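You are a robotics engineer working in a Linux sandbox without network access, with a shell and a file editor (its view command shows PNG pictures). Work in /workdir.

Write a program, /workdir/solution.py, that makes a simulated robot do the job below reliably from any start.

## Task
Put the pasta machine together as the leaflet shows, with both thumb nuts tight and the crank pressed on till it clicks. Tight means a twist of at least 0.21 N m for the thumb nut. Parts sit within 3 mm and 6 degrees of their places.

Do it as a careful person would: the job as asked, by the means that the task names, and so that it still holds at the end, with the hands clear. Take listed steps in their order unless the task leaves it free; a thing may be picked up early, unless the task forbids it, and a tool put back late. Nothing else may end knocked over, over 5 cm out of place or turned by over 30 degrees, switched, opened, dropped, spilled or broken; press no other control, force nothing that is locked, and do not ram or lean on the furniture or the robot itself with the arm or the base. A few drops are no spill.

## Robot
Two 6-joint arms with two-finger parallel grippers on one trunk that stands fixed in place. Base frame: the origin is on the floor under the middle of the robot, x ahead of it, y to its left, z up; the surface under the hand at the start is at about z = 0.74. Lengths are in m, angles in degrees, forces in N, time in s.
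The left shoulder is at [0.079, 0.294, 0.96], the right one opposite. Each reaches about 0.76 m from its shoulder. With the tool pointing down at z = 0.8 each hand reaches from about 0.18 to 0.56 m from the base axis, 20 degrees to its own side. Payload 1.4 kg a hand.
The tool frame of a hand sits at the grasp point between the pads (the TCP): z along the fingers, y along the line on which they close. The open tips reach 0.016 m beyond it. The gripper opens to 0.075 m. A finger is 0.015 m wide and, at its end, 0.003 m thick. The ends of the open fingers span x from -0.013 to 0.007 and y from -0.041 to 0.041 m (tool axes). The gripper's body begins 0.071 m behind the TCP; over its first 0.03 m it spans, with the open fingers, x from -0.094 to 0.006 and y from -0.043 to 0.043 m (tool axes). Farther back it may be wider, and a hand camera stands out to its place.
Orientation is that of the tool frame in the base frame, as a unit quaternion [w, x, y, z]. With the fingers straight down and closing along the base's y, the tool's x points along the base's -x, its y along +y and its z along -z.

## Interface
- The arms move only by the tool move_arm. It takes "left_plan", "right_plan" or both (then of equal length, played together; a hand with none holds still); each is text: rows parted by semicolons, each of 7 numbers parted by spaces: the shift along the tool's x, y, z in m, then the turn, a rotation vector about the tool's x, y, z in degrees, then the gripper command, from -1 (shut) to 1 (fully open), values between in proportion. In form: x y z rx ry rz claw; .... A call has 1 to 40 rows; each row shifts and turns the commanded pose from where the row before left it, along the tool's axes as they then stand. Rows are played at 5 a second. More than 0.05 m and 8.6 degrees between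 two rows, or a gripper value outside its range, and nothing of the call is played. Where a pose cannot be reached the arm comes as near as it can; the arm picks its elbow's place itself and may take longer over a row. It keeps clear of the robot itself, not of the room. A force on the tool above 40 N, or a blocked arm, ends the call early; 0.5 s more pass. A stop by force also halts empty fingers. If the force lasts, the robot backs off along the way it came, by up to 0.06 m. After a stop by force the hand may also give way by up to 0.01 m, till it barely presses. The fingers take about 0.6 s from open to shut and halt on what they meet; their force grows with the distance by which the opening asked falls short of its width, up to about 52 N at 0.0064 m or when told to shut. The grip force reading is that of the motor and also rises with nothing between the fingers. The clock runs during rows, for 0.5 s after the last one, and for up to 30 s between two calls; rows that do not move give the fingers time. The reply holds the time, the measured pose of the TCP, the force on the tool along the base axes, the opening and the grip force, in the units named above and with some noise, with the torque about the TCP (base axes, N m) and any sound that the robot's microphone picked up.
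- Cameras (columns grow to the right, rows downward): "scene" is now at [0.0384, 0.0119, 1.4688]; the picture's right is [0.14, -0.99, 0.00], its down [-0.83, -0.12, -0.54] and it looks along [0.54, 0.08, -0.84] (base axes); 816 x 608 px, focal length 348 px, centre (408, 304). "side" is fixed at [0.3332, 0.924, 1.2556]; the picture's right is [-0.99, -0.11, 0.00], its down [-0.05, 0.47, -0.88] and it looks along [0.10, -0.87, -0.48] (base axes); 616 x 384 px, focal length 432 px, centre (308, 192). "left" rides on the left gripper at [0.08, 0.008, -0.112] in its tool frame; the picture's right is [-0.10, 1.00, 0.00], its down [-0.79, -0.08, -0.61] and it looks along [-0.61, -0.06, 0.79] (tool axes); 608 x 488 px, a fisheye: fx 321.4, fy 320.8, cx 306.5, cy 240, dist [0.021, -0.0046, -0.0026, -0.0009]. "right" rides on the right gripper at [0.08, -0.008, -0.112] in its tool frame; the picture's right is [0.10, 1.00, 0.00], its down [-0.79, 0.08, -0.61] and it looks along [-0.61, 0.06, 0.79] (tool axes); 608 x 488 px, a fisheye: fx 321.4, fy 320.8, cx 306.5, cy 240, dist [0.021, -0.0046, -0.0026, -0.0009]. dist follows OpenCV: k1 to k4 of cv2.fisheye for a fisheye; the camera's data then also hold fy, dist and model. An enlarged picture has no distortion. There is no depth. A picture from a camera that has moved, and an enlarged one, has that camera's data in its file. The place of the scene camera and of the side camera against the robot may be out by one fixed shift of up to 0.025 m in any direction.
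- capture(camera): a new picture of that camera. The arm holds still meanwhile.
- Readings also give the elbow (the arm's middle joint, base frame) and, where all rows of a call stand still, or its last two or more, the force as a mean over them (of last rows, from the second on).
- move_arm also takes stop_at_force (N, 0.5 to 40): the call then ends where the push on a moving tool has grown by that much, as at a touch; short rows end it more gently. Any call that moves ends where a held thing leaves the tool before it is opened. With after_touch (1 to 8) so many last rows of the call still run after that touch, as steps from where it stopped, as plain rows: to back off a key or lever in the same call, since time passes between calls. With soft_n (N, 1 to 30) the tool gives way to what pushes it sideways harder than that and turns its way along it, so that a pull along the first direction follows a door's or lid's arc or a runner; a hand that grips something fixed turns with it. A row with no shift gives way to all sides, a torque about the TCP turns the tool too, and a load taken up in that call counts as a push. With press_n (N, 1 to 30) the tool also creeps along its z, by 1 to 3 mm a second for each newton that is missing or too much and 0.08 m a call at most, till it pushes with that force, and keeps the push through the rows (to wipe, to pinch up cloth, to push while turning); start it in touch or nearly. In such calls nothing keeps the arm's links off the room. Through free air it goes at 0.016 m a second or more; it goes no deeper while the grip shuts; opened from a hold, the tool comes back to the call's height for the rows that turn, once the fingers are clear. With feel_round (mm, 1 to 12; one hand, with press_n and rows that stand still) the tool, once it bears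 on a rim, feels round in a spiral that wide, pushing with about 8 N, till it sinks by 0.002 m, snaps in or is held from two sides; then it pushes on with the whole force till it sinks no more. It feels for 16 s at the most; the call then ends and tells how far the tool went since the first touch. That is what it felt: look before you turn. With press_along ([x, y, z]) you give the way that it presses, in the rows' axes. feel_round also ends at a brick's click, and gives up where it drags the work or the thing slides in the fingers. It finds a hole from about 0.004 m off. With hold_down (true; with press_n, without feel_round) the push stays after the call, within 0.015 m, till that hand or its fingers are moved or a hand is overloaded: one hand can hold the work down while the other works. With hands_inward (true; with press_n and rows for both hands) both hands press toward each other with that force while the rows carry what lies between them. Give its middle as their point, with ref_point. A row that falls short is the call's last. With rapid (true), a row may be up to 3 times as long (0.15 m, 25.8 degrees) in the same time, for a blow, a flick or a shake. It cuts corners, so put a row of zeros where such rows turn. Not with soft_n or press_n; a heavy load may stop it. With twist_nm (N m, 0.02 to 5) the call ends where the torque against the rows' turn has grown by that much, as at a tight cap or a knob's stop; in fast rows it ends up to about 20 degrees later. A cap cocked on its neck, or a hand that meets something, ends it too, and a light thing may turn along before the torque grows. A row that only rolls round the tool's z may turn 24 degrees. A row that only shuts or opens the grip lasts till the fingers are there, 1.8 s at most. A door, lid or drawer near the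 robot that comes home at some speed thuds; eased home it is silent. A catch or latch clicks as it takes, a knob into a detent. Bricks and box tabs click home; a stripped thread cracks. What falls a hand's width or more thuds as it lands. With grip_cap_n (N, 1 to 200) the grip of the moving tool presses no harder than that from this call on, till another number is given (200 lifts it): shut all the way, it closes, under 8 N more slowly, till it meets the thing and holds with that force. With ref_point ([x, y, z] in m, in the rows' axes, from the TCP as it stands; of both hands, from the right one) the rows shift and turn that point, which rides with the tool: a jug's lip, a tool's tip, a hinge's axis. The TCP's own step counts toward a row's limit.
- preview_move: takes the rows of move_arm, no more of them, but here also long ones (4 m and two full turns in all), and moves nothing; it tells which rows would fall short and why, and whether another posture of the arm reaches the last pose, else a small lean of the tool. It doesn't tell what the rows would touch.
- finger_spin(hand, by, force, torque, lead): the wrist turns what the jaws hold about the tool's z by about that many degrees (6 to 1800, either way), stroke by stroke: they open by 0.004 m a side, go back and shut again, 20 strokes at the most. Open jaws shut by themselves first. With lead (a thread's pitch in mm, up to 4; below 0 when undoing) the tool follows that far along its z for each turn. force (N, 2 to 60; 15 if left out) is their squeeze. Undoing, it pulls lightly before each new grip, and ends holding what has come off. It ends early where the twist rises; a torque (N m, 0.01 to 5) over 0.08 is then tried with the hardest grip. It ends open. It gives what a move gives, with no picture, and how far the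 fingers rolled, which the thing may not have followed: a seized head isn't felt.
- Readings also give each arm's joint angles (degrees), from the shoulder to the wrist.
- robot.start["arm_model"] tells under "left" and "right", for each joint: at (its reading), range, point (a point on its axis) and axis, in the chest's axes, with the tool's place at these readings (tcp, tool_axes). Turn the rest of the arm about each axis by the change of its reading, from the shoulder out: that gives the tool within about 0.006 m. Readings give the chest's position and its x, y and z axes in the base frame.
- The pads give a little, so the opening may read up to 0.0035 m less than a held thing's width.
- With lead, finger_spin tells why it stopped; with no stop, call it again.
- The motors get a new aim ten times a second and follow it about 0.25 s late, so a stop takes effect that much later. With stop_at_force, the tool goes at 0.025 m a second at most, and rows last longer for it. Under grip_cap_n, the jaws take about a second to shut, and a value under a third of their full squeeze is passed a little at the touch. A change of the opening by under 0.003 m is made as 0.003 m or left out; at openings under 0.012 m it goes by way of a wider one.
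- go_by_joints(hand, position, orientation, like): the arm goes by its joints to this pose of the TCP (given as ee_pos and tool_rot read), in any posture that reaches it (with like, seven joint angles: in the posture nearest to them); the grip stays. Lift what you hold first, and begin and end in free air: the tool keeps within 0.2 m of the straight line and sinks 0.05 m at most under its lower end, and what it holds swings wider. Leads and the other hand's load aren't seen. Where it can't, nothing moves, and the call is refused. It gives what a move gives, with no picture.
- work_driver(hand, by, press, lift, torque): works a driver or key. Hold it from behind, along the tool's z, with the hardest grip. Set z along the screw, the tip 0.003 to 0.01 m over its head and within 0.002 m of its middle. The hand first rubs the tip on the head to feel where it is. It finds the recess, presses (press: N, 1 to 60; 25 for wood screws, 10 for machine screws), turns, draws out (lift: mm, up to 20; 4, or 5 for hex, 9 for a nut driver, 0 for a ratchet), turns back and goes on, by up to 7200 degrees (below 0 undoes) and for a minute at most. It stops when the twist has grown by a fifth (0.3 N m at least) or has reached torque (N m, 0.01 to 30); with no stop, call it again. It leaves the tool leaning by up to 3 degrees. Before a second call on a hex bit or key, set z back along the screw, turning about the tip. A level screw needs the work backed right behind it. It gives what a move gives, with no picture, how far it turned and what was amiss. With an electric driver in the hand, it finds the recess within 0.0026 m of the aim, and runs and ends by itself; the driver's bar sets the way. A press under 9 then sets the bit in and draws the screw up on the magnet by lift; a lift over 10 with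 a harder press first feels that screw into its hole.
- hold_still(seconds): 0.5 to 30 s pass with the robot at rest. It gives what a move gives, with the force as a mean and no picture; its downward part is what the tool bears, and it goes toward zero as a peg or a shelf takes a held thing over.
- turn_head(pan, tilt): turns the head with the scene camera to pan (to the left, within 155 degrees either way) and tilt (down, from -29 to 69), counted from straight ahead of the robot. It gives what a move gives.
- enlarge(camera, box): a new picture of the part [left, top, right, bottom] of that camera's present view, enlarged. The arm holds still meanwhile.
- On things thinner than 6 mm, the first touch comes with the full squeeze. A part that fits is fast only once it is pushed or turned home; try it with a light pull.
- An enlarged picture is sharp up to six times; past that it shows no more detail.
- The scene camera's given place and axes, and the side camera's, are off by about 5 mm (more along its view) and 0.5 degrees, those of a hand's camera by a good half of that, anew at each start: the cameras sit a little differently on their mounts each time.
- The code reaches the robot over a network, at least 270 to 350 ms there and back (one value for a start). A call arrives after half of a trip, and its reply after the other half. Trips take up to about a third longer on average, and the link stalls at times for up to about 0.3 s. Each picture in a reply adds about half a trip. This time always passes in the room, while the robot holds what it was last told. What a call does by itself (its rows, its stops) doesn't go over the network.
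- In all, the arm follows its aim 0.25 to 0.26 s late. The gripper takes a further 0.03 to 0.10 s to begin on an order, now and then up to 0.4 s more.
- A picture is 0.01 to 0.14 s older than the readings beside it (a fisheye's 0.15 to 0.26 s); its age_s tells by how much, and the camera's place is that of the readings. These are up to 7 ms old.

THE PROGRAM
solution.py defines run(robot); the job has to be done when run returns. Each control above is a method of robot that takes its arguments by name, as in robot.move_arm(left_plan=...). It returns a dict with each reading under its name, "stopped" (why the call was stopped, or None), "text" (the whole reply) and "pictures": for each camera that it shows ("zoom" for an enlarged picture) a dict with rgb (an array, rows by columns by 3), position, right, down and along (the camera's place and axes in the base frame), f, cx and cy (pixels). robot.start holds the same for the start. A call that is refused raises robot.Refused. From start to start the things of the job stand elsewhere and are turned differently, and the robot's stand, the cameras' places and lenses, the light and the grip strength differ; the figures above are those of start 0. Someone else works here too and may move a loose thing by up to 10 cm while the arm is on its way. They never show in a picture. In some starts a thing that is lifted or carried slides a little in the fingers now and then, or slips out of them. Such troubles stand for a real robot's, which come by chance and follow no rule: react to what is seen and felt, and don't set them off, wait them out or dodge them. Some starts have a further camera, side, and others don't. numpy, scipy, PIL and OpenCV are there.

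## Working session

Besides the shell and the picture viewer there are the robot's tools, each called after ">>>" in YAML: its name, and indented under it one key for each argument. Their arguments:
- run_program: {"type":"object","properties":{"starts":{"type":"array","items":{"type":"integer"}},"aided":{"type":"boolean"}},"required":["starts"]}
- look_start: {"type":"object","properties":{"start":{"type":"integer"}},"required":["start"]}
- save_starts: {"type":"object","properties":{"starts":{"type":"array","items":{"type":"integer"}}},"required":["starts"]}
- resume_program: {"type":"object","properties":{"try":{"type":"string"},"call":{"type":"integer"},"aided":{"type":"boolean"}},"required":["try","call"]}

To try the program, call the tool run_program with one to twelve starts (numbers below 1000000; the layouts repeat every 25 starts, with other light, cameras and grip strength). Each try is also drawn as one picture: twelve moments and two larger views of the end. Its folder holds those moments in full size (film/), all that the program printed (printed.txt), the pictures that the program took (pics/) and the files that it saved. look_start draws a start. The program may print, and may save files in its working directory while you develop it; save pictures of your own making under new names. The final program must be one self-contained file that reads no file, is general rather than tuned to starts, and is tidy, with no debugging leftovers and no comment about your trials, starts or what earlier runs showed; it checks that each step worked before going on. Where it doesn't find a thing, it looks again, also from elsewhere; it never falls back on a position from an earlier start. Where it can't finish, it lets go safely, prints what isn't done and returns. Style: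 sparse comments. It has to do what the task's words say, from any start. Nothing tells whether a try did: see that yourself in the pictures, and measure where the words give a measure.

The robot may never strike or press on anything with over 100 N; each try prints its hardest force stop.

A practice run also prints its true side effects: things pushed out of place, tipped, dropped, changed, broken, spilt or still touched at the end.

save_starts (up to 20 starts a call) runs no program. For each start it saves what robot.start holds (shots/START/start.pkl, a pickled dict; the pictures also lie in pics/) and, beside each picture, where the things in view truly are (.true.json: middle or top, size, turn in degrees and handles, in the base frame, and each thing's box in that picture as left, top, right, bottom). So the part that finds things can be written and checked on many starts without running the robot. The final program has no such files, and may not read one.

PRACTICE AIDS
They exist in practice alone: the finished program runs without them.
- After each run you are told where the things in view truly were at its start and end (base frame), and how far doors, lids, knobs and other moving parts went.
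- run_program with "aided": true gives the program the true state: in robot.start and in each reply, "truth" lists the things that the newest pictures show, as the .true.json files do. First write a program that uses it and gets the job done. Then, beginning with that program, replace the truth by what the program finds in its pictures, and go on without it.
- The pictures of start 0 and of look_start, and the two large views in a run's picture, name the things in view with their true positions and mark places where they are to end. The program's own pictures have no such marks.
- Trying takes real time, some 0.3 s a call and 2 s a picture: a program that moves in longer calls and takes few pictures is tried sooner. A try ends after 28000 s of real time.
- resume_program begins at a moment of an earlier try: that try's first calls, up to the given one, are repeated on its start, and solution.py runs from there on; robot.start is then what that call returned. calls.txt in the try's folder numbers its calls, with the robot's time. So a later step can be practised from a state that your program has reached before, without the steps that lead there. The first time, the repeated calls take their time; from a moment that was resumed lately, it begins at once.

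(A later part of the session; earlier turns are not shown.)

```bash
cd /workdir; cat src/25_search.py src/30_kin.py src/35_hand.py src/40_arm.py
```

```text
# ---------------------------------------------------------------- searching a picture

def covered(view, bodies, margin=0):
    mask = np.zeros(view.image.shape[:2], np.uint8)
    for shape, M in bodies:
        for solid in shape.solids:
            corners = view.pixels(apply(M, list(itertools.product(*zip(solid.lo - margin, solid.hi + margin)))))
            if np.abs(corners).max() < 2e4:
                cv2.fillConvexPoly(mask, cv2.convexHull(np.round(corners).astype(np.int32)), 1)
    return mask


def seeds(view, kind, region, known, count):
    """The pixels within a region of the table that look most like a part of this kind."""
    size = kind.shape.size
    ring = view.pixels(np.c_[region, np.full(len(region), MAT_Z)])
    scale = view.scale(view.on_plane(np.array(view.image.shape[1::-1]) / 2, MAT_Z)[0])
    level = max(0, int(round(np.log2(size * scale / 45))))
    small, width = view.halved(level), size * scale / 2 ** level
    free = cv2.fillPoly(np.zeros(small.image.shape[:2], np.uint8), [np.int32(ring.clip(-2e4, 2e4) / 2 ** level)], 1)
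    free = np.float32(free > covered(small, known, MM))
    like, girth = small.like(kind.colour), kind.girth * width / size
    field = (cv2.GaussianBlur(like * free, (0, 0), girth / 3) - 0.8 * cv2.GaussianBlur(like, (0, 0), girth)) * free
    for _ in range(count):
        _, value, _, peak = cv2.minMaxLoc(field)
        if value < 0.03:
            return
        cv2.circle(field, peak, int(girth) + 1, 0, -1)
        yield np.array(peak) * 2.0 ** level


def lying(kind, R, xy, floor):
    """The pose of a part that lies turned by R with its middle over xy."""
    skin = apply(R, kind.shape.skin() - kind.shape.middle)
    return shift(*xy, floor + kind.lift - skin[:, 2].min()) @ R @ shift(-kind.shape.middle)


def lying_at(view, kind, R, pixel, floor):
    height = apply(lying(kind, R, (0, 0), 0), kind.shape.middle)[2]
    xy = view.on_plane(pixel, MAT_Z + height)[0, :2]
    return lying(kind, R, view.on_plane(pixel, floor(xy) + height)[0, :2], floor(xy))


def agreement(view, shape, M, others):
    """How well the colours inside a shape's outline suit its materials."""
    points = apply(M, shape.skin(shape.size / 16))
    pixels = view.pixels(points + 0.1 * (apply(M, shape.middle) - points))
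    pixels = pixels[view.shows(pixels)]
    _, _, material, owner = trace([(shape, M), *others], view.pose[:3, 3], view.rays(pixels))
    mine = (owner == 0) & (material != HOLE)
    if mine.sum() < 0.35 * len(points):
        return 0.0
    colours, material = view.colours(pixels[mine]) / view.white, material[mine]
    return float(np.mean([max(likeness(colours[material == m], m).mean(), 0.7 * (view.glare and m in SHINY))
                          for m in set(material)]))


def overlaps(shape, M, bodies):
    skin = apply(M, shape.skin())
    return any(np.mean(other.distance(apply(inv(N), skin)) < 0.5 * MM) > 0.15 for other, N in bodies)


def identify(view, kind, pixel, floor, others, tilt=8):
    """The pose that best explains the picture round a pixel, with its merit."""
    shape, trials = kind.shape, []
    view, ray = view.cropped(pixel, 1.1 * shape.size * view.scale(view.on_plane(pixel, MAT_Z)[0]) + 20), view.rays(pixel)
    pixel = view.pixels(view.pose[:3, 3] + ray)[0]
    near = [(s, M) for s, M in others if norm(view.pixels(apply(M, s.middle))[0] - pixel)
            < 0.6 * (s.size + shape.size) * view.scale(apply(M, s.middle))]
    for R in kind.attitudes(6 if shape.size > 4 * kind.girth else 12):
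        M, score = slide(view, shape, lying_at(view, kind, R, pixel, floor), 0.35 * shape.size, near)
        trials.append((score, R, M))
    trials.sort(key=lambda trial: -trial[0])
    trials = trials[:3] + [next(t for t in trials if angle(t[1][2, :3], rest[2, :3]) < 1) for rest in kind.rests]
    best = (0.0, None)
    for _, R, M in {trial[0]: trial for trial in trials}.values():
        M = lying_at(view, kind, R, view.pixels(apply(M, shape.middle))[0], floor)
        found = fit(view, shape, M, (30, 30, 3, tilt, tilt, 15), near, blur=shape.size / 35, finest=shape.size / 300)
        merit = found.support * (0.2 + 0.8 * agreement(view, shape, found.pose, near))
        if merit > best[0] and not overlaps(shape, found.pose, near):
            best = (merit, found.pose)
    return best


def search(view, kind, count, region, floor, known, tilt=8):
    """Poses for parts of a kind, the best first, each with its merit."""
    found, kept = [], []
    for pixel in seeds(view, kind, region, known, 3 * count + 7):
        sure = [(kind.shape, M) for merit, M in kept if merit > 0.45]
        if len(sure) >= count:
            break
        if trace(sure, view.pose[:3, 3], view.rays(pixel))[3][0] >= 0:
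            continue
        found.append(identify(view, kind, pixel, floor, known, tilt))
        kept = []
        for merit, M in sorted((f for f in found if f[0] > 0), key=lambda f: -f[0]):
            if not overlaps(kind.shape, M, [(kind.shape, other) for _, other in kept]):
                kept.append((merit, M))
    return kept


def plan_view(view, centre, half, grain, hidden):
    """Points of a grid on the mats' level, the colour at each, and whether it can be seen."""
    axis = np.arange(-half, half, grain)
    points = np.stack(np.meshgrid(centre[0] + axis, centre[1] + axis, [MAT_Z]), -1)[:, :, 0]
    pixels = view.pixels(points.reshape(-1, 3)).reshape(*points.shape[:2], 2)
    blocked = cv2.remap(covered(view, hidden), pixels.astype(np.float32), None, cv2.INTER_NEAREST)
    return points, view.colours(pixels), view.shows(pixels) & (blocked == 0)


def mat_colour(view, centre, hidden):
    """The mats are the least red stretch of the table."""
    _, colours, seen = plan_view(view, centre, 0.5, 0.01, hidden)
    colours = colours[seen] + 3
    colours = colours[np.abs(np.log(colours[:, 1] / np.median(colours[:, 1])) - 0.1) < 0.5]
    order = np.argsort(colours[:, 0] * np.maximum(1, colours[:, 2] / colours[:, 1]) ** 3 / colours[:, 1])
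    return np.float32(np.median(colours[order[:len(order) // 12]], 0) - 3)


def find_mats(view, centre, hidden):
    grain, shape = 4 * MM, SHAPES["mat"]
    points, colours, seen = plan_view(view, centre, 0.75, grain, hidden)
    like = np.float32(np.where(seen, likeness(colours / view.white, MAT), 0.4))
    offsets = np.stack(np.meshgrid(*[np.arange(-62, 63) * grain] * 2), -1)
    scores = []
    for yaw in range(0, 180, 3):
        out = (np.abs(offsets @ turn(Z, yaw)[:2, :2]) - shape.hi[:2]).max(-1)
        inside, rim, band = out < 0, (out < 0) & (out > -0.016), (out > 0) & (out < 0.016)
        scores.append(cv2.filter2D(like, -1, np.float32(inside / inside.sum() + rim / rim.sum() - 2 * band / band.sum())))
    best, mats = np.max(scores, 0) * (np.linalg.norm(points[..., :2] - centre, axis=-1) < 0.55), []
    for _ in range(2):
        peak = np.unravel_index(best.argmax(), best.shape)
        M = pose(turn(Z, 3 * np.argmax([s[peak] for s in scores])), (*points[peak][:2], TABLE_Z))
        mats.append((float(best[peak]), fit(view, shape, M, (4, 4, 2, 0.5, 0.5, 2), hidden, blur=4 * MM).pose))
        best[np.linalg.norm(points - points[peak], axis=-1) < 0.3] = 0
    return mats
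# ---------------------------------------------------------------- arm geometry

def spin(k, angles):
    """Rotations about axis k, one for each angle (degrees), as poses."""
    c, s = np.cos(np.radians(angles)), np.sin(np.radians(angles))
    i, j = (k + 1) % 3, (k + 2) % 3
    M = np.zeros(np.shape(angles) + (4, 4))
    M[..., k, k] = M[..., 3, 3] = 1
    M[..., i, i], M[..., j, j], M[..., j, i], M[..., i, j] = c, c, s, -s
    return M


class Linkage:
    """Six joints in degrees: swing, shoulder, elbow, wrist pitch, wrist yaw and roll."""

    SHOULDER, UPPER, FORE, WRIST, TCP = 0.02, 0.264, (0.245, 0.06), 0.074, (0.044, 0, 0.1663)
    AXES = (2, 1, 1, 1, 2, 0)
    LISTED = [0, 1, 3, 4, 5, 6]
    STIFFNESS = np.radians([80, 80, 80, 10, 10, 10])

    def __init__(self, start, name):
        model, side = start["arm_model"][name], 1 if name == "right" else -1
        self.base = np.r_[model["point"][0][:2], model["point"][1][2]] + np.round(start["chest position"], 3)
        self.signs, self.zeros = np.array([side, 1, 1, 1, -side, side]), np.array([0, 0, 90, 0, 90, 0])
        self.low, self.high = np.sort([self.from_listed(ends) for ends in np.array(model["range"]).T], axis=0)
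        self.links = [shift(self.base), shift(self.SHOULDER, 0, 0), shift(0, 0, self.UPPER),
                      shift(self.FORE[0], 0, self.FORE[1]), shift(self.WRIST, 0, 0), np.eye(4)]
        self.tool = turn(Y, 90) @ shift(self.TCP)

    def from_listed(self, angles):
        return (np.asarray(angles)[self.LISTED] - self.zeros) * self.signs

    def chain(self, q):
        frames = [np.eye(4)]
        for i, (link, k) in enumerate(zip(self.links, self.AXES)):
            frames.append(frames[-1] @ link @ spin(k, q[..., i]))
        return frames[1:]

    def forward(self, q):
        return self.chain(q)[-1] @ self.tool

    def deflection(self, q, force, point):
        """How far the joints' commands must lead for the hand to exert a force at a point (tool axes)."""
        frames = self.chain(q)
        place = (frames[-1] @ self.tool @ np.r_[point, 1])[..., :3]
        torques = [(M[..., :3, k] * np.cross(place - M[..., :3, 3], force)).sum(-1) for M, k in zip(frames, self.AXES)]
        return np.stack(torques, -1) / self.STIFFNESS

    def inverse(self, T):
        """Joint angles for tool poses, and how many degrees they keep from the joints' ends."""
        wrist = T[..., :3, 3] - T[..., :3, :3] @ self.TCP - self.base
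        swung = np.degrees(np.arctan2(wrist[..., 1], wrist[..., 0]))
        R = spin(2, -swung)[..., :3, :3] @ T[..., :3, :3]
        y, z = R[..., 1], R[..., 2]
        pitch = np.arctan2(-z[..., 2], z[..., 0])
        out = np.hypot(wrist[..., 0], wrist[..., 1]) - self.SHOULDER - self.WRIST * np.cos(pitch)
        up = wrist[..., 2] + self.WRIST * np.sin(pitch)
        span, fore = np.hypot(out, up), np.hypot(*self.FORE)
        cosine = (self.UPPER ** 2 + span ** 2 - fore ** 2) / (2 * self.UPPER * span)
        shoulder = np.arctan2(out, up) - np.arccos(np.clip(cosine, -1, 1))
        slope = (np.arctan2(self.UPPER * np.cos(shoulder) - up, out - self.UPPER * np.sin(shoulder))
                 + np.arctan2(self.FORE[1], self.FORE[0]))
        top = np.stack([np.sin(pitch), 0 * pitch, np.cos(pitch)], -1)
        roll = np.arctan2((y * top).sum(-1), (y * np.cross(top, z)).sum(-1))
        angles = [shoulder, slope - shoulder, pitch - slope, np.arcsin(np.clip(z[..., 1], -1, 1)), roll]
        q = wrap(np.stack([swung, *np.degrees(angles)], -1))
        return q, np.where(cosine < 1, self.margin(q), -90)

    def margin(self, q):
        stretch = (q[..., 2] + 66) / 2
        return np.minimum(np.minimum(q - self.low, self.high - q).min(-1), stretch)
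# ---------------------------------------------------------------- the hand's shape

FINGER_SECTIONS = ((16, -7, 3), (-10, -29, 7), (-40, -58, 17), (-55, -94, 22), (-72, -94, 22))
PALM = [Box((-94, 7), (-43, 43), (-101, -69), HAND), Rod(2, (-44, 0), (-140, -101), 33, HAND),
        Box((-85, -3), (-42, 42), (-205, -135), HAND)]
CAMERA = [Box((70, 110), (-24, 24), (-137, -96), HAND), Box((-15, 75), (-8, 8), (-130, -110), HAND)]
LINKS = [Shape([Rod(2, (0, 0), (-100, 25), 42, OTHER)]),
         Shape([Box((-25, 25), (-32, 32), (-20, 180), OTHER), Box((-32, 32), (-44, 44), (180, 295), OTHER)]),
         Shape([Box((-25, 90), (-44, 44), (0, 85), OTHER), Box((90, 275), (-32, 32), (35, 85), OTHER)]),
         Shape([Box((-25, 105), (-38, 38), (-30, 65), OTHER)])]
FULL_GAP, TIP = 75 * MM, 16 * MM * Z


def finger(inner, side=1, extra=0):
    rings = [((back - extra, 6.5 + extra), sorted([side * (inner - extra / 2), side * (inner + thick + extra)]),
              z + extra * (z > 0)) for z, back, thick in FINGER_SECTIONS]
    return [Taper(a, b, HAND) for a, b in zip(rings, rings[1:])]


def hand_shape(opening):
    """The hand as it hides things from its camera, a little larger than life."""
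    return Shape(PALM + [solid for side in SIDES for solid in finger(opening / MM / 2, side, 2)])


class Field:
    """Distances from some solids, tabulated."""

    def __init__(self, solids, grain, reach):
        shape = Shape(solids)
        self.lo, self.grain = shape.lo - reach, grain
        grid = np.stack(np.meshgrid(*map(np.arange, self.lo, shape.hi + reach, [grain] * 3), indexing="ij"), -1)
        self.table = np.float32([shape.distance(layer.reshape(-1, 3)).reshape(layer.shape[:2]) for layer in grid])

    def __call__(self, *coordinates):
        index = [np.clip((c - lo) / self.grain + 0.5, 0, n - 1).astype(np.int32)
                 for c, lo, n in zip(coordinates, self.lo.tolist(), self.table.shape)]
        return self.table[tuple(index)]


FINGER_FIELD, BODY_FIELD = Field(finger(0), MM, 30 * MM), Field(PALM + CAMERA, 3 * MM, 40 * MM)


def in_tool(tools, points):
    tools, points = np.float32(tools), np.float32(points)
    return tools[:, :3, :3].transpose(0, 2, 1) @ (points.T[None] - tools[:, :3, 3:])


def clearance(tools, narrow, wide, points):
    """How near the points come to the hand at each tool pose, with its opening between narrow and wide."""
    room = np.full(len(tools), 0.03)
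    narrow, wide = (np.broadcast_to(np.float32(v) / 2, len(tools))[:, None] for v in (narrow, wide))
    for i in range(0, len(tools) if len(points) else 0, 40):
        part = slice(i, i + 40)
        x, y, z = in_tool(tools[part], points).transpose(1, 0, 2)
        out = np.abs(y) - np.clip(np.abs(y), narrow[part], wide[part])
        room[part] = np.minimum(FINGER_FIELD(x, out, z).min(1), BODY_FIELD(x, y, z).min(1) - 3 * MM)
    return room


def extremes(tools, wide):
    """The hand's outermost points at each tool pose; the first eight are the finger tips'."""
    tips = np.array([(x, s * y, z, s) for z, back, thick in (FINGER_SECTIONS[0], FINGER_SECTIONS[3])
                     for x in (back, 6.5) for y in (0, thick) for s in SIDES])
    rest = np.vstack([Shape([solid]).corners for solid in (PALM[0], PALM[2], CAMERA[0])])
    local = np.vstack([tips[:, :3] * MM, rest]) + np.multiply.outer(
        np.broadcast_to(wide, len(tools)) / 2, np.outer(np.r_[tips[:, 3], np.zeros(len(rest))], Y))
    return local @ tools[:, :3, :3].transpose(0, 2, 1) + tools[:, None, :3, 3]
# ---------------------------------------------------------------- moving and looking

class Trouble(Exception):
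    """A move or a check has failed; the step may be tried again."""


class Link:
    def __init__(self, robot):
        self.robot, self.reading, self.clicks = robot, dict(robot.start), 0

    def call(self, control, **arguments):
        try:
            reply = getattr(self.robot, control)(**arguments)
        except self.robot.Refused as refusal:
            raise Trouble(f"{control} was refused: {refusal}") from refusal
        self.clicks += any(sound in str(reply.get("heard")) for sound in ("snap", "click"))
        self.reading.update({key: value for key, value in reply.items() if key != "pictures"})
        return reply

    def picture(self, camera, box=None):
        if box is None:
            return self.call("capture", camera=camera)["pictures"][camera]
        return self.call("enlarge", camera=camera, box=[int(v) for v in box])["pictures"]["zoom"]


class Arm(Linkage):
    """An arm with its calibration: a shift of the base, joint offsets, and the camera's seat on the hand."""

    SPREAD = np.r_[[0.012] * 3, [1.5] * 3, [4] * 3, [0.0025] * 3, [0.006] * 3]
    PLAY, STICK = 0.15, 0.2

    def __init__(self, link, name):
        super().__init__(link.robot.start, name)
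        self.link, self.name = link, name
        self.errors, self.calibrated = np.zeros(15), False
        self.read = self.reading()
        self.command, self.sag, self.way, self.slack = self.read.copy(), np.zeros(6), np.zeros(6), 0.0
        self.lens = View(link.robot.start["pictures"][name])
        self.mount = inv(self.forward(self.read)) @ self.lens.pose
        self.white, self.claw, self.load = np.float32([120, 125, 120]), 1.0, None

    def value(self, key):
        return np.array(self.link.reading[f"{self.name}_{key}"])

    def reading(self):
        """The joint angles, sharpened by the tool's pose, which is read more finely."""
        q = self.from_listed(self.value("joint angles"))
        T = pose(Rotation.from_quat(np.roll(self.value("tool_rot"), -1)).as_matrix(), self.value("ee_pos"))
        back, weights = inv(self.forward(q)), np.repeat([1e4, 1e3], 3)
        J = np.array([untwist(back @ A) * weights / 0.01 for A in self.forward(q + 0.01 * np.eye(6))]).T
        return q + np.linalg.solve(J.T @ J + np.eye(6) / 0.04 ** 2, J.T @ (untwist(back @ T) * weights))

    def update(self):
        before, self.read = self.read, self.reading()
        self.slack = float(np.clip(self.slack - (self.read - before)[0], -self.PLAY, self.PLAY))

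    @property
    def q(self):
        return self.read + self.slack * np.eye(6)[0]

    @property
    def opening(self):
        return float(self.value("finger_gap"))

    def tool_at(self, q, errors=None):
        errors = self.errors if errors is None else errors
        return shift(errors[:3]) @ self.forward(q + errors[3:9])

    def camera_at(self, q, errors=None):
        errors = self.errors if errors is None else errors
        return self.tool_at(q, errors) @ self.mount @ twist(errors[9:])

    @property
    def pose(self):
        return self.tool_at(self.q)

    def bodies(self, q=None):
        q = self.q if q is None else q
        return [*zip(LINKS, self.chain(q)), (Shape(hand_shape(self.opening).solids + CAMERA), self.tool_at(q))]

    def solve(self, T):
        q, margin = self.inverse(shift(-self.errors[:3]) @ T)
        q = q - self.errors[3:9]
        return q, np.where(margin > -90, self.margin(q), -90)

    def rows(self, commands):
        rows, last = [], self.command
        for q in commands:
            for n in itertools.count(1):
                poses = self.forward(np.linspace(last, q, n + 1))
                steps = np.array([untwist(inv(A) @ B) for A, B in zip(poses, poses[1:])])
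                steps[:, 3:] = np.degrees(steps[:, 3:])
                if np.all(np.linalg.norm(steps.reshape(-1, 2, 3), axis=2) < (0.045, 8.3)):
                    break
            rows += [" ".join(f"{v:.6f}" for v in (*step, self.claw)) for step in steps]
            last = q
        return rows

    def play(self, commands, **options):
        """Plays commanded joint angles, and tells why that was cut short, if it was."""
        rows = self.rows(commands)
        self.command = np.array(commands[-1])
        for first in range(0, len(rows), 40):
            reply = self.link.call("move_arm", **{f"{self.name}_plan": "; ".join(rows[first:first + 40])}, **options)
            self.update()
            track(self)  #dev
            stopped = reply["stopped"] or next((key for key in reply if "out of reach" in key), None)
            if stopped:
                self.command, self.way = self.read + self.sag + self.bearing(self.read), np.zeros(6)
                return stopped
        return None

    def follow(self, path, forces=None, **options):
        """Takes the joints along a path, leading each by its sag, its friction, and the forces to exert on the way."""
        commands, last = [], self.q
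        for q, exerted in zip(path, forces or itertools.repeat(())):
            self.way = np.where(np.abs(q - last) > 0.06, np.sign(q - last), self.way)
            commands.append(q + self.sag + self.lead() + self.bearing(q, exerted))
            last = q
        return self.play(commands, **options)

    def bearing(self, q, forces=()):
        if self.load:
            kind = self.load.part.kind
            forces = [*forces, (WEIGHTS[kind.name] * Z, apply(self.load.pose, kind.shape.middle))]
        return sum(self.deflection(q, force, point) for force, point in forces)

    def lead(self):
        return self.way * (self.STICK + self.PLAY * np.eye(6)[0])

    def twist(self):
        """The torque about the roll joint, by how far it trails its command."""
        return float(((self.command - self.read - self.sag - self.lead()) * self.STIFFNESS)[5])

    def joints(self, poses):
        q, margin = self.solve(np.asarray(poses))
        if np.min(margin) < 0.5:
            raise Trouble(f"out of the {self.name} arm's reach")
        return q

    def straight(self, T, step=0.02, start=None):
        """Joint angles along the straight way to a pose."""
        start = self.pose if start is None else start
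        distance, degrees = gap(start, T)
        n = int(max(distance / step, degrees / 7)) + 1
        return self.joints([blend(start, T, (i + 1) / n) for i in range(n)])

    def run(self, path, within=2 * MM, tries=3):
        """Follows a path through free air and corrects the end by the readings."""
        goal = path[-1]
        for _ in range(tries):
            stopped = self.follow(path)
            if stopped:
                raise Trouble(f"the {self.name} arm was stopped: {stopped}")
            miss = goal - self.q
            self.sag = self.sag + np.clip(miss, -3, 3) * np.where(np.abs(miss) > 0.3, 1, 0.7)
            distance, degrees = gap(self.pose, self.tool_at(goal))
            if distance < within and degrees < 0.6 + 300 * within:
                return
            path = [goal]

    def go(self, T, within=2 * MM, step=0.02, tries=3):
        self.run(self.straight(T, step), within, tries)

    def bear(self, q, force, rows=2):
        """Pushes with the finger tips from a posture."""
        return self.follow([q] * rows, [[(force, TIP)]] * rows)

    def touch(self, T, direction, beyond, step=0.004):
        """Moves to a pose at which something should be met, and aims a little beyond it."""
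        return self.follow(self.straight(shift(direction * beyond) @ T, step))

    def set_opening(self, opening):
        self.claw = float(np.clip(2 * opening / FULL_GAP - 1, -1, 1))

    def grip(self, opening, **options):
        self.set_opening(opening)
        self.play([self.command], **options)

    def look(self, points=None):
        """A picture from the hand, enlarged round some points, and the hand as it stands in it."""
        box = None
        if points is not None:
            pixels = self.lens.placed(self.camera_at(self.q)).pixels(points)
            size = np.array(self.lens.image.shape[1::-1])
            middle = np.clip((pixels.min(0) + pixels.max(0)) / 2, 70, size - 70)
            half = np.clip(np.ptp(pixels, axis=0) / 2 + 8, 55, 190)
            box = [*np.maximum(middle - half, 0), *np.minimum(middle + half, size)]
        picture = self.link.picture(self.name, box)
        self.update()
        return View(picture, self.white, True).placed(self.camera_at(self.q)), (hand_shape(self.opening), self.pose)

    def calibrate(self, sights, shape, F):
        """Fits the errors to sights of a shape at pose F: joint angles with its pose as the camera saw it."""
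        def residuals(scaled):
            rows = [scaled]
            for q, seen in sights:
                M = self.camera_at(q, scaled * self.SPREAD) @ seen
                rows += [(apply(M, shape.middle) - apply(F, shape.middle)) / (0.8 * MM), logm(M @ inv(F)) / 0.003]
            return np.concatenate(rows)

        best = least_squares(residuals, self.errors / self.SPREAD, loss="soft_l1", f_scale=2.5)
        self.errors = best.x * self.SPREAD
        return best.fun[15:].reshape(-1, 6)
```

```bash
cd /workdir; cat src/50_scene.py src/60_grips.py
```

```text
# ---------------------------------------------------------------- what is where

PARTS = {"guard": 1, "grooved roller": 2, "feed table": 1, "keeper": 2, "drive roller": 1, "smooth roller": 1,
         "block": 4, "gear": 4, "crank": 1, "nut": 2}
FRAME, STAND = SHAPES["frame"], (SHAPES["stand"], np.eye(4))


class Part:
    """A part at a pose; once it is fitted, seat is its pose in the frame."""

    def __init__(self, kind, M, merit=1.0):
        self.kind, self.pose, self.merit, self.seat = kind, M, merit, None

    @property
    def body(self):
        return self.kind.shape, self.pose

    @property
    def middle(self):
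        return apply(self.pose, self.kind.shape.middle)


def circle(centre, radius):
    return centre[:2] + radius * spin(2, np.arange(0, 360, 15))[:, :2, 0]


def within(ring, points):
    """Whether points lie in a convex polygon that runs anticlockwise."""
    inward = (np.roll(ring, -1, 0) - ring) @ [[0, 1], [-1, 0]]
    return np.all(points[..., :2] @ inward.T > (ring * inward).sum(1), axis=-1)


def levelled(M):
    return pose(turn(Z, heading(M[:3, 0])), (*M[:2, 3], TABLE_Z))


def stitch(link, points, zoom=4):
    """One sharp picture from the head of all that lies between some points, made of enlarged tiles."""
    picture = link.picture("scene")
    size, pixels = np.array(picture["rgb"].shape[1::-1]), View(picture).pixels(points)
    low, high = np.maximum(pixels.min(0), 0).astype(int), np.minimum(pixels.max(0), size).astype(int)
    image = cv2.resize(picture["rgb"][low[1]:high[1], low[0]:high[0]], None, fx=zoom, fy=zoom)
    whole = {"rgb": image, "f": zoom * picture["f"], "cx": zoom * (picture["cx"] - low[0]),
             "cy": zoom * (picture["cy"] - low[1]), **{k: picture[k] for k in ("position", "right", "down", "along")}}
    base, cuts = image.copy(), [np.linspace(a, b, int(np.ceil((b - a) * 3.6 / n)) + 1) for a, b, n in zip(low, high, size)]
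    for (left, right), (top, bottom) in itertools.product(*(zip(c, c[1:]) for c in cuts)):
        tile = link.picture("scene", np.clip([left - 1, top - 1, right + 1, bottom + 1], 0, np.tile(size, 2)))
        k = whole["f"] / tile["f"]
        A = np.c_[k * np.eye(2), [whole[c] - 0.5 - k * (tile[c] - 0.5) for c in ("cx", "cy")]]
        under = cv2.warpAffine(base, A, tile["rgb"].shape[1::-1], flags=cv2.WARP_INVERSE_MAP, borderMode=cv2.BORDER_REPLICATE)
        gain = np.median(((under[::4, ::4] + 1.0) / (tile["rgb"][::4, ::4] + 1.0)).reshape(-1, 3), 0)
        cv2.warpAffine(np.uint8(np.clip(tile["rgb"] * gain, 0, 255)), A, image.shape[1::-1], image,
                       cv2.INTER_LINEAR, cv2.BORDER_TRANSPARENT)
    return whole


class Scene:
    def __init__(self):
        self.frame, self.eye, self.white, self.bench, self.region = [None] * 5
        self.mats, self.fixtures, self.parts, self.phantoms, self.failures = [], [STAND], [], [], []
        self.cloth, self.bare, self.cradles = np.zeros((0, 3)), None, []

    def floor(self, xy, inset=0.0):
        xy = np.asarray(xy)[..., :2]
        on = [np.all(np.abs((xy - M[:2, 3]) @ M[:2, :2]) < SHAPES["mat"].hi[:2] - inset, axis=-1) for M in self.mats]
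        return np.where(np.any(on, axis=0), MAT_Z, TABLE_Z)

    def settled(self, kind, M, eye):
        """A pose moved along the line of sight until the part rests on what lies under it."""
        skin, ray = apply(M, kind.shape.skin()), apply(M, kind.shape.middle) - eye
        height = (skin[:, 2] - self.floor(skin, 4 * MM)).min()
        height -= kind.lift * (height > kind.lift / 2)
        return shift(ray * 0.75 * height / -ray[2]) @ M if -7 * MM < height < 4 * MM else M

    def set_frame(self, F):
        self.frame = levelled(F)
        for part in self.fitted():
            part.pose = self.frame @ part.seat

    def fitted(self):
        return [part for part in self.parts if part.seat is not None]

    def machine(self, F, without=None):
        """The frame with the parts that sit squarely in it as one shape, and the other fitted parts as bodies."""
        parts = [part for part in self.fitted() if part is not without]
        square = [part for part in parts if part.kind.name not in ("gear", "nut", "crank")]
        solids = [Moved(solid, part.seat[:3, 3]) for part in square for solid in part.kind.shape.solids]
        return Shape(FRAME.solids + solids), [(part.kind.shape, F @ part.seat) for part in parts if part not in square]

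    def loose(self, kind=None):
        return [part for part in self.parts if part.seat is None and kind in (None, part.kind)]

    def bodies(self, *without):
        frame = [] if self.frame is None else [(FRAME, self.frame)]
        return [*frame, *self.fixtures, *(part.body for part in self.parts if part not in without)]

    def points(self, centre, *without, near=0.075, far=0.27):
        """Points on everything round a place: dense near it, sparse farther off."""
        return gather(self.bodies(*without), centre, near, far, self.cloth)

    def shunned(self, tools):
        """The cost of tool poses for being like ones that have failed."""
        costs = np.zeros(len(tools))
        for T in self.failures:
            apart = np.linalg.norm((tools - T)[:, :3] * [1, 1, 1, 25], axis=(1, 2))
            costs += 4 * (1 - ramp(apart, 0.2, 0.9))
        return costs

    def find_bench(self, picture):
        """Finds the frame, the leaflet and the mats in a picture from the head."""
        view = View(picture)
        centre = view.on_plane(view.centre, MAT_Z)[0, :2]
        view.white = self.white = mat_colour(view, centre, [STAND])
        frames = search(view, KINDS["frame"], 1, circle(centre, 0.6), lambda xy: TABLE_Z, [STAND], 2)
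        if not frames or frames[0][0] < 0.25:
            return False
        self.frame, self.fixtures = levelled(frames[0][1]), [STAND]
        leaflets = search(view, KINDS["leaflet"], 1, circle(2 * centre, 0.7), lambda xy: TABLE_Z, self.bodies(), 2)
        self.fixtures += [(SHAPES["leaflet"], M) for merit, M in leaflets[:1] if merit > 0.4]
        mats = find_mats(view, self.frame[:2, 3], self.bodies())
        self.mats = sorted((M for _, M in mats), key=lambda M: heading(M[:3, 3]))
        self.bench = turn(Z, heading(self.mats[1][:3, 3] - self.mats[0][:3, 3]) - 90)
        self.region = self.outline((0.06, 0.15), 0.15)
        return min(score for score, _ in mats) > 0.55

    def outline(self, before, beyond):
        """The rectangle round both mats, widened on its near and right sides and on the other two."""
        corners = np.vstack([apply(inv(self.bench) @ M, SHAPES["mat"].corners) for M in self.mats])[:, :2]
        (x0, y0), (x1, y1) = corners.min(0) - before, corners.max(0) + beyond
        return np.array([(x0, y0), (x1, y0), (x1, y1), (x0, y1)]) @ self.bench[:2, :2].T

    def level(self, view):
        """Sets the head camera right by the frame, which stands flat on the table."""
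        found = refine(view, FRAME, self.frame, (15, 15, 15, 1, 1, 2), self.fixtures, 0.02, 4 * MM).pose
        self.frame = levelled(found)
        self.eye = self.frame @ inv(found) @ view.pose
        right = view.placed(self.eye)

        def carried(shape, M, blur):
            M = pose(M, right.on_plane(view.pixels(M[:3, 3]), TABLE_Z)[0])
            return fit(right, shape, M, (4, 4, 0.3, 0.2, 0.2, 1), [STAND, (FRAME, self.frame)], blur).pose

        self.mats = [levelled(carried(SHAPES["mat"], M, 3 * MM)) for M in self.mats]
        self.fixtures[1:] = [(shape, carried(shape, M, 5 * MM)) for shape, M in self.fixtures[1:]]

    def read(self, view, arms):
        """Finds the frame and the loose parts anew in a sharp picture from the head."""
        if self.eye is None:
            self.level(view)
        view, self.parts = view.placed(self.eye), self.fitted()
        self.sight_frame(view)
        for name, count in PARTS.items():
            self.collect(view, KINDS[name], count - sum(part.kind.name == name for part in self.parts), self.region, arms)
        self.map_table(view, arms)
        self.cradles = self.cradles or [(part.kind, part.pose) for part in self.parts if part.kind.lift]
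        show_survey(self, view)  #dev

    def sight_frame(self, view):
        machine, others = self.machine(self.frame)
        found = refine(view, machine, self.frame, (20, 20, 0.5, 0.2, 0.2, 8), self.fixtures + others, 0.03, 4 * MM)
        if found.support < 0.35:
            frames = search(view, KINDS["frame"], 1, self.region, lambda xy: TABLE_Z, self.fixtures, 1)
            found = found._replace(pose=frames[0][1]) if frames and frames[0][0] > 0.2 else found
        self.set_frame(found.pose)

    def collect(self, view, kind, count, region, others, least=0.17):
        if count <= 0:
            return []
        known = [*self.bodies(), *others]
        parts = [Part(kind, M, merit) for merit, M in search(view, kind, count, region, self.floor, known) if merit > least]
        parts = [part for part in parts if not any(
            kind is other and norm(part.middle - place) < 0.012 for other, place in self.phantoms)][:count]
        self.parts += parts
        return parts

    def map_table(self, view, arms):
        """Notes where the cloth lies, and where the table is bare and level."""
        grain, small = 2 * MM, view.halved(2)
        points, colours, seen = plan_view(small, self.region.mean(0), 0.7, grain, self.bodies() + arms)
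        inside = [within(ring, points) for ring in (self.outline((0, 0.35), 0.3), self.outline((-0.005, 0.04), 0.04))]
        logs = np.log(colours / view.white + 0.1)
        blue = (seen & inside[0] & (logs[..., 2] - logs[..., 0] > 0.4))[::4, ::4]
        self.cloth = np.vstack([points[::4, ::4][blue] + height * Z for height in (0.005, 0.025)])
        busy = np.abs(cv2.GaussianBlur(logs, (0, 0), 0.8) - cv2.GaussianBlur(logs, (0, 0), 4)).max(2) > 0.13
        step = cv2.morphologyEx(np.float32(self.floor(points)), cv2.MORPH_GRADIENT, np.ones((3, 3))) > MM
        self.bare = (seen & inside[1] & ~busy & ~step, points[0, 0, :2], grain)

    def bare_room(self, without, avoid):
        """A function that tells how far points lie inside the bare stretches of the table."""
        bare, origin, grain = self.bare

        def cells(xy):
            return tuple(np.clip((xy[..., :2] - origin) / grain + 0.5, 0, len(bare) - 1).astype(int).T[::-1])

        bare = np.uint8(bare)
        bare[cells(gather([body for body in self.bodies(without) if body is not STAND], self.frame[:3, 3], 0, 1))] = 0
        margin = apply(self.frame, Box((-150, 150), (-115, 115), (0, 1), RED).skin(3 * MM))
        bare[cells(margin)] = 0
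        for place in avoid:
            cv2.circle(bare, [int(v) for v in cells(place)[::-1]], int(0.12 / grain), 0, -1)
        room = cv2.distanceTransform(bare, cv2.DIST_L2, 5) * grain
        return lambda xy: room[cells(xy)].T


def gather(bodies, centre, near, far, extra=np.zeros((0, 3))):
    found = [extra[np.linalg.norm(extra - centre, axis=1) < far]]
    for shape, M in bodies:
        distance = shape.bound.distance(apply(inv(M), [centre]))[0]
        for spacing, low, high in ((3 * MM, 0, near), (10 * MM, near, far)):
            if distance < high:
                points = apply(M, shape.skin(spacing * (1 + (shape.size > 0.4))))
                distances = np.linalg.norm(points - centre, axis=1)
                found.append(points[(distances >= low) & (distances < high) & (points[:, 2] > TABLE_Z + MM)])
    return np.vstack(found)
# ---------------------------------------------------------------- ways to hold a part, and its seats

TAKE_GAP, FREE_GAP = 10 * MM, 6 * MM


def grips_at(point, closing, width, leans, depths, cost=0.0, both=False, aside=0):
    """Tool poses round a point (mm) that come from above, leaning about the line on which they close."""
    for y, lean, (depth, extra) in itertools.product((closing, -closing)[:1 + both], leans, depths.items()):
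        z = turn(y, lean)[:3, :3] @ -Z
        R = np.c_[np.cross(y, z), y, z]
        yield pose(R, (np.array(point) - R @ (aside, 0, depth)) * MM), width * MM, cost + extra


def grip_options(name):
    leans, round_leans = range(-45, 46, 15), range(0, 360, 15)
    if "roller" in name:
        return [grips_at((s, 0, 0), Y, 30.4, leans, {6: 0, 11: 0.4}, (s / 20) ** 2, name == "drive roller")
                for s in range(-32, 33, 8)]
    if name == "gear":
        return [grips_at((0, 0, 0), Y, 31, range(-90, 91, 15), {11: 0, 8: 0.3}, aside=aside, cost=cost)
                for aside, cost in ((2, 0), (-1, 0.5))]
    if name == "block":
        depths = {9: 0, 12: 0.2, 14: 0.8}
        return [grips_at((0, 0, 6), Y, 22, round_leans, depths), grips_at((0, 0, 5), X, 19, round_leans, depths, 0.5)]
    if name == "keeper":
        return [grips_at((0, s, 4), X, 27, leans, {11: 0, 13: 0.5}, abs(s) / 30) for s in range(-36, 37, 12)]
    if name == "nut":
        return [grips_at((0, 0, 10.8), Y, 27, round_leans, {10: 0, 13: 0.5})]
    if name == "feed table":
        return [grips_at((s, 0, 6), Y, 48.2, leans, {10: 0, 13: 0.5}, abs(s) / 30) for s in range(-40, 41, 20)]
    if name == "guard":
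        return [grips_at((9, 0, 133), closing, width, range(-60, 61, 15), {8: 0, 11: 0.5}, both=True)
                for closing, width in ((Y, 13.4), (X, 17))]
    return [((turn(X, side, np.array([0, 0, -THROW * MM])) @ G, width, cost)
             for side in (-90, 90) for G, width, cost in grips_at((s, 0, -THROW), Y, 21, leans, {8: 0}, abs(s - 42) / 10, True))
            for s in (36, 42, 48)]


class Grips:
    """All grips of a kind, as tool poses in the part's axes."""

    def __init__(self, kind):
        tools, widths, costs = map(np.array, zip(*itertools.chain(*grip_options(kind.name))))
        free = clearance(tools, widths + 3 * MM, widths + TAKE_GAP, kind.shape.skin(2 * MM)) > 0.5 * MM
        self.tools, self.widths, self.costs = tools[free], widths[free], costs[free]


GRIPS = {name: Grips(KINDS[name]) for name in PARTS}


class Seat:
    """A place in the frame. The part comes from the direction way, first can touch at the distance entry,
    and at the distance stop goes on only by turning or pressing."""

    def __init__(self, name, label, place, way, entry, stop=0.0):
        self.kind, self.label, self.pose = KINDS[name], label, shift(np.array(place) * MM)
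        self.way, self.entry, self.stop = way, entry * MM, stop * MM
        self.part, self.fast = None, False
        self.turns = spin(0, np.arange(0, 360, 15)) if name == "crank" else self.kind.turns

    def back(self, distance):
        return shift(self.way * distance) @ self.pose


def leaflet_steps():
    """The seats in the leaflet's order; within a step the order is free."""
    slots, plates = list(zip(("front", "back"), SLOTS)), list(zip(("gear side", "crank side"), PLATES))
    steps = []
    for level, z, names in (("lower", LOW_AXLE, ("grooved roller", "drive roller")),
                            ("upper", HIGH_AXLE, ("grooved roller", "smooth roller"))):
        steps.append([Seat(name, f"{level} {slot} roller", (15, y, z), Z, PLATE_TOP + 15.2 - z)
                      for name, (slot, y) in zip(names, slots)])
        steps.append([Seat("gear", f"{level} {slot} gear", (-64.7, y, z), -X, 18) for slot, y in slots])
    return steps + [
        [Seat("block", f"{slot} {side} block", (x, y, 134), Z, 15) for side, x in plates for slot, y in slots],
        [Seat("keeper", f"{side} keeper", (x, MID_Y, 146), Z, 20) for side, x in plates],
        [Seat("nut", f"{side} nut", (x, MID_Y, 155.6), Z, 10, 6) for side, x in plates],
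        [Seat("feed table", "feed table", (15, 78, 82), Z, 10), Seat("guard", "guard", (-91.8, MID_Y, 12), Z, 12.8)],
        [Seat("crank", "crank", (99, SLOTS[1], LOW_AXLE), X, 19.5, 7.5)]]
```

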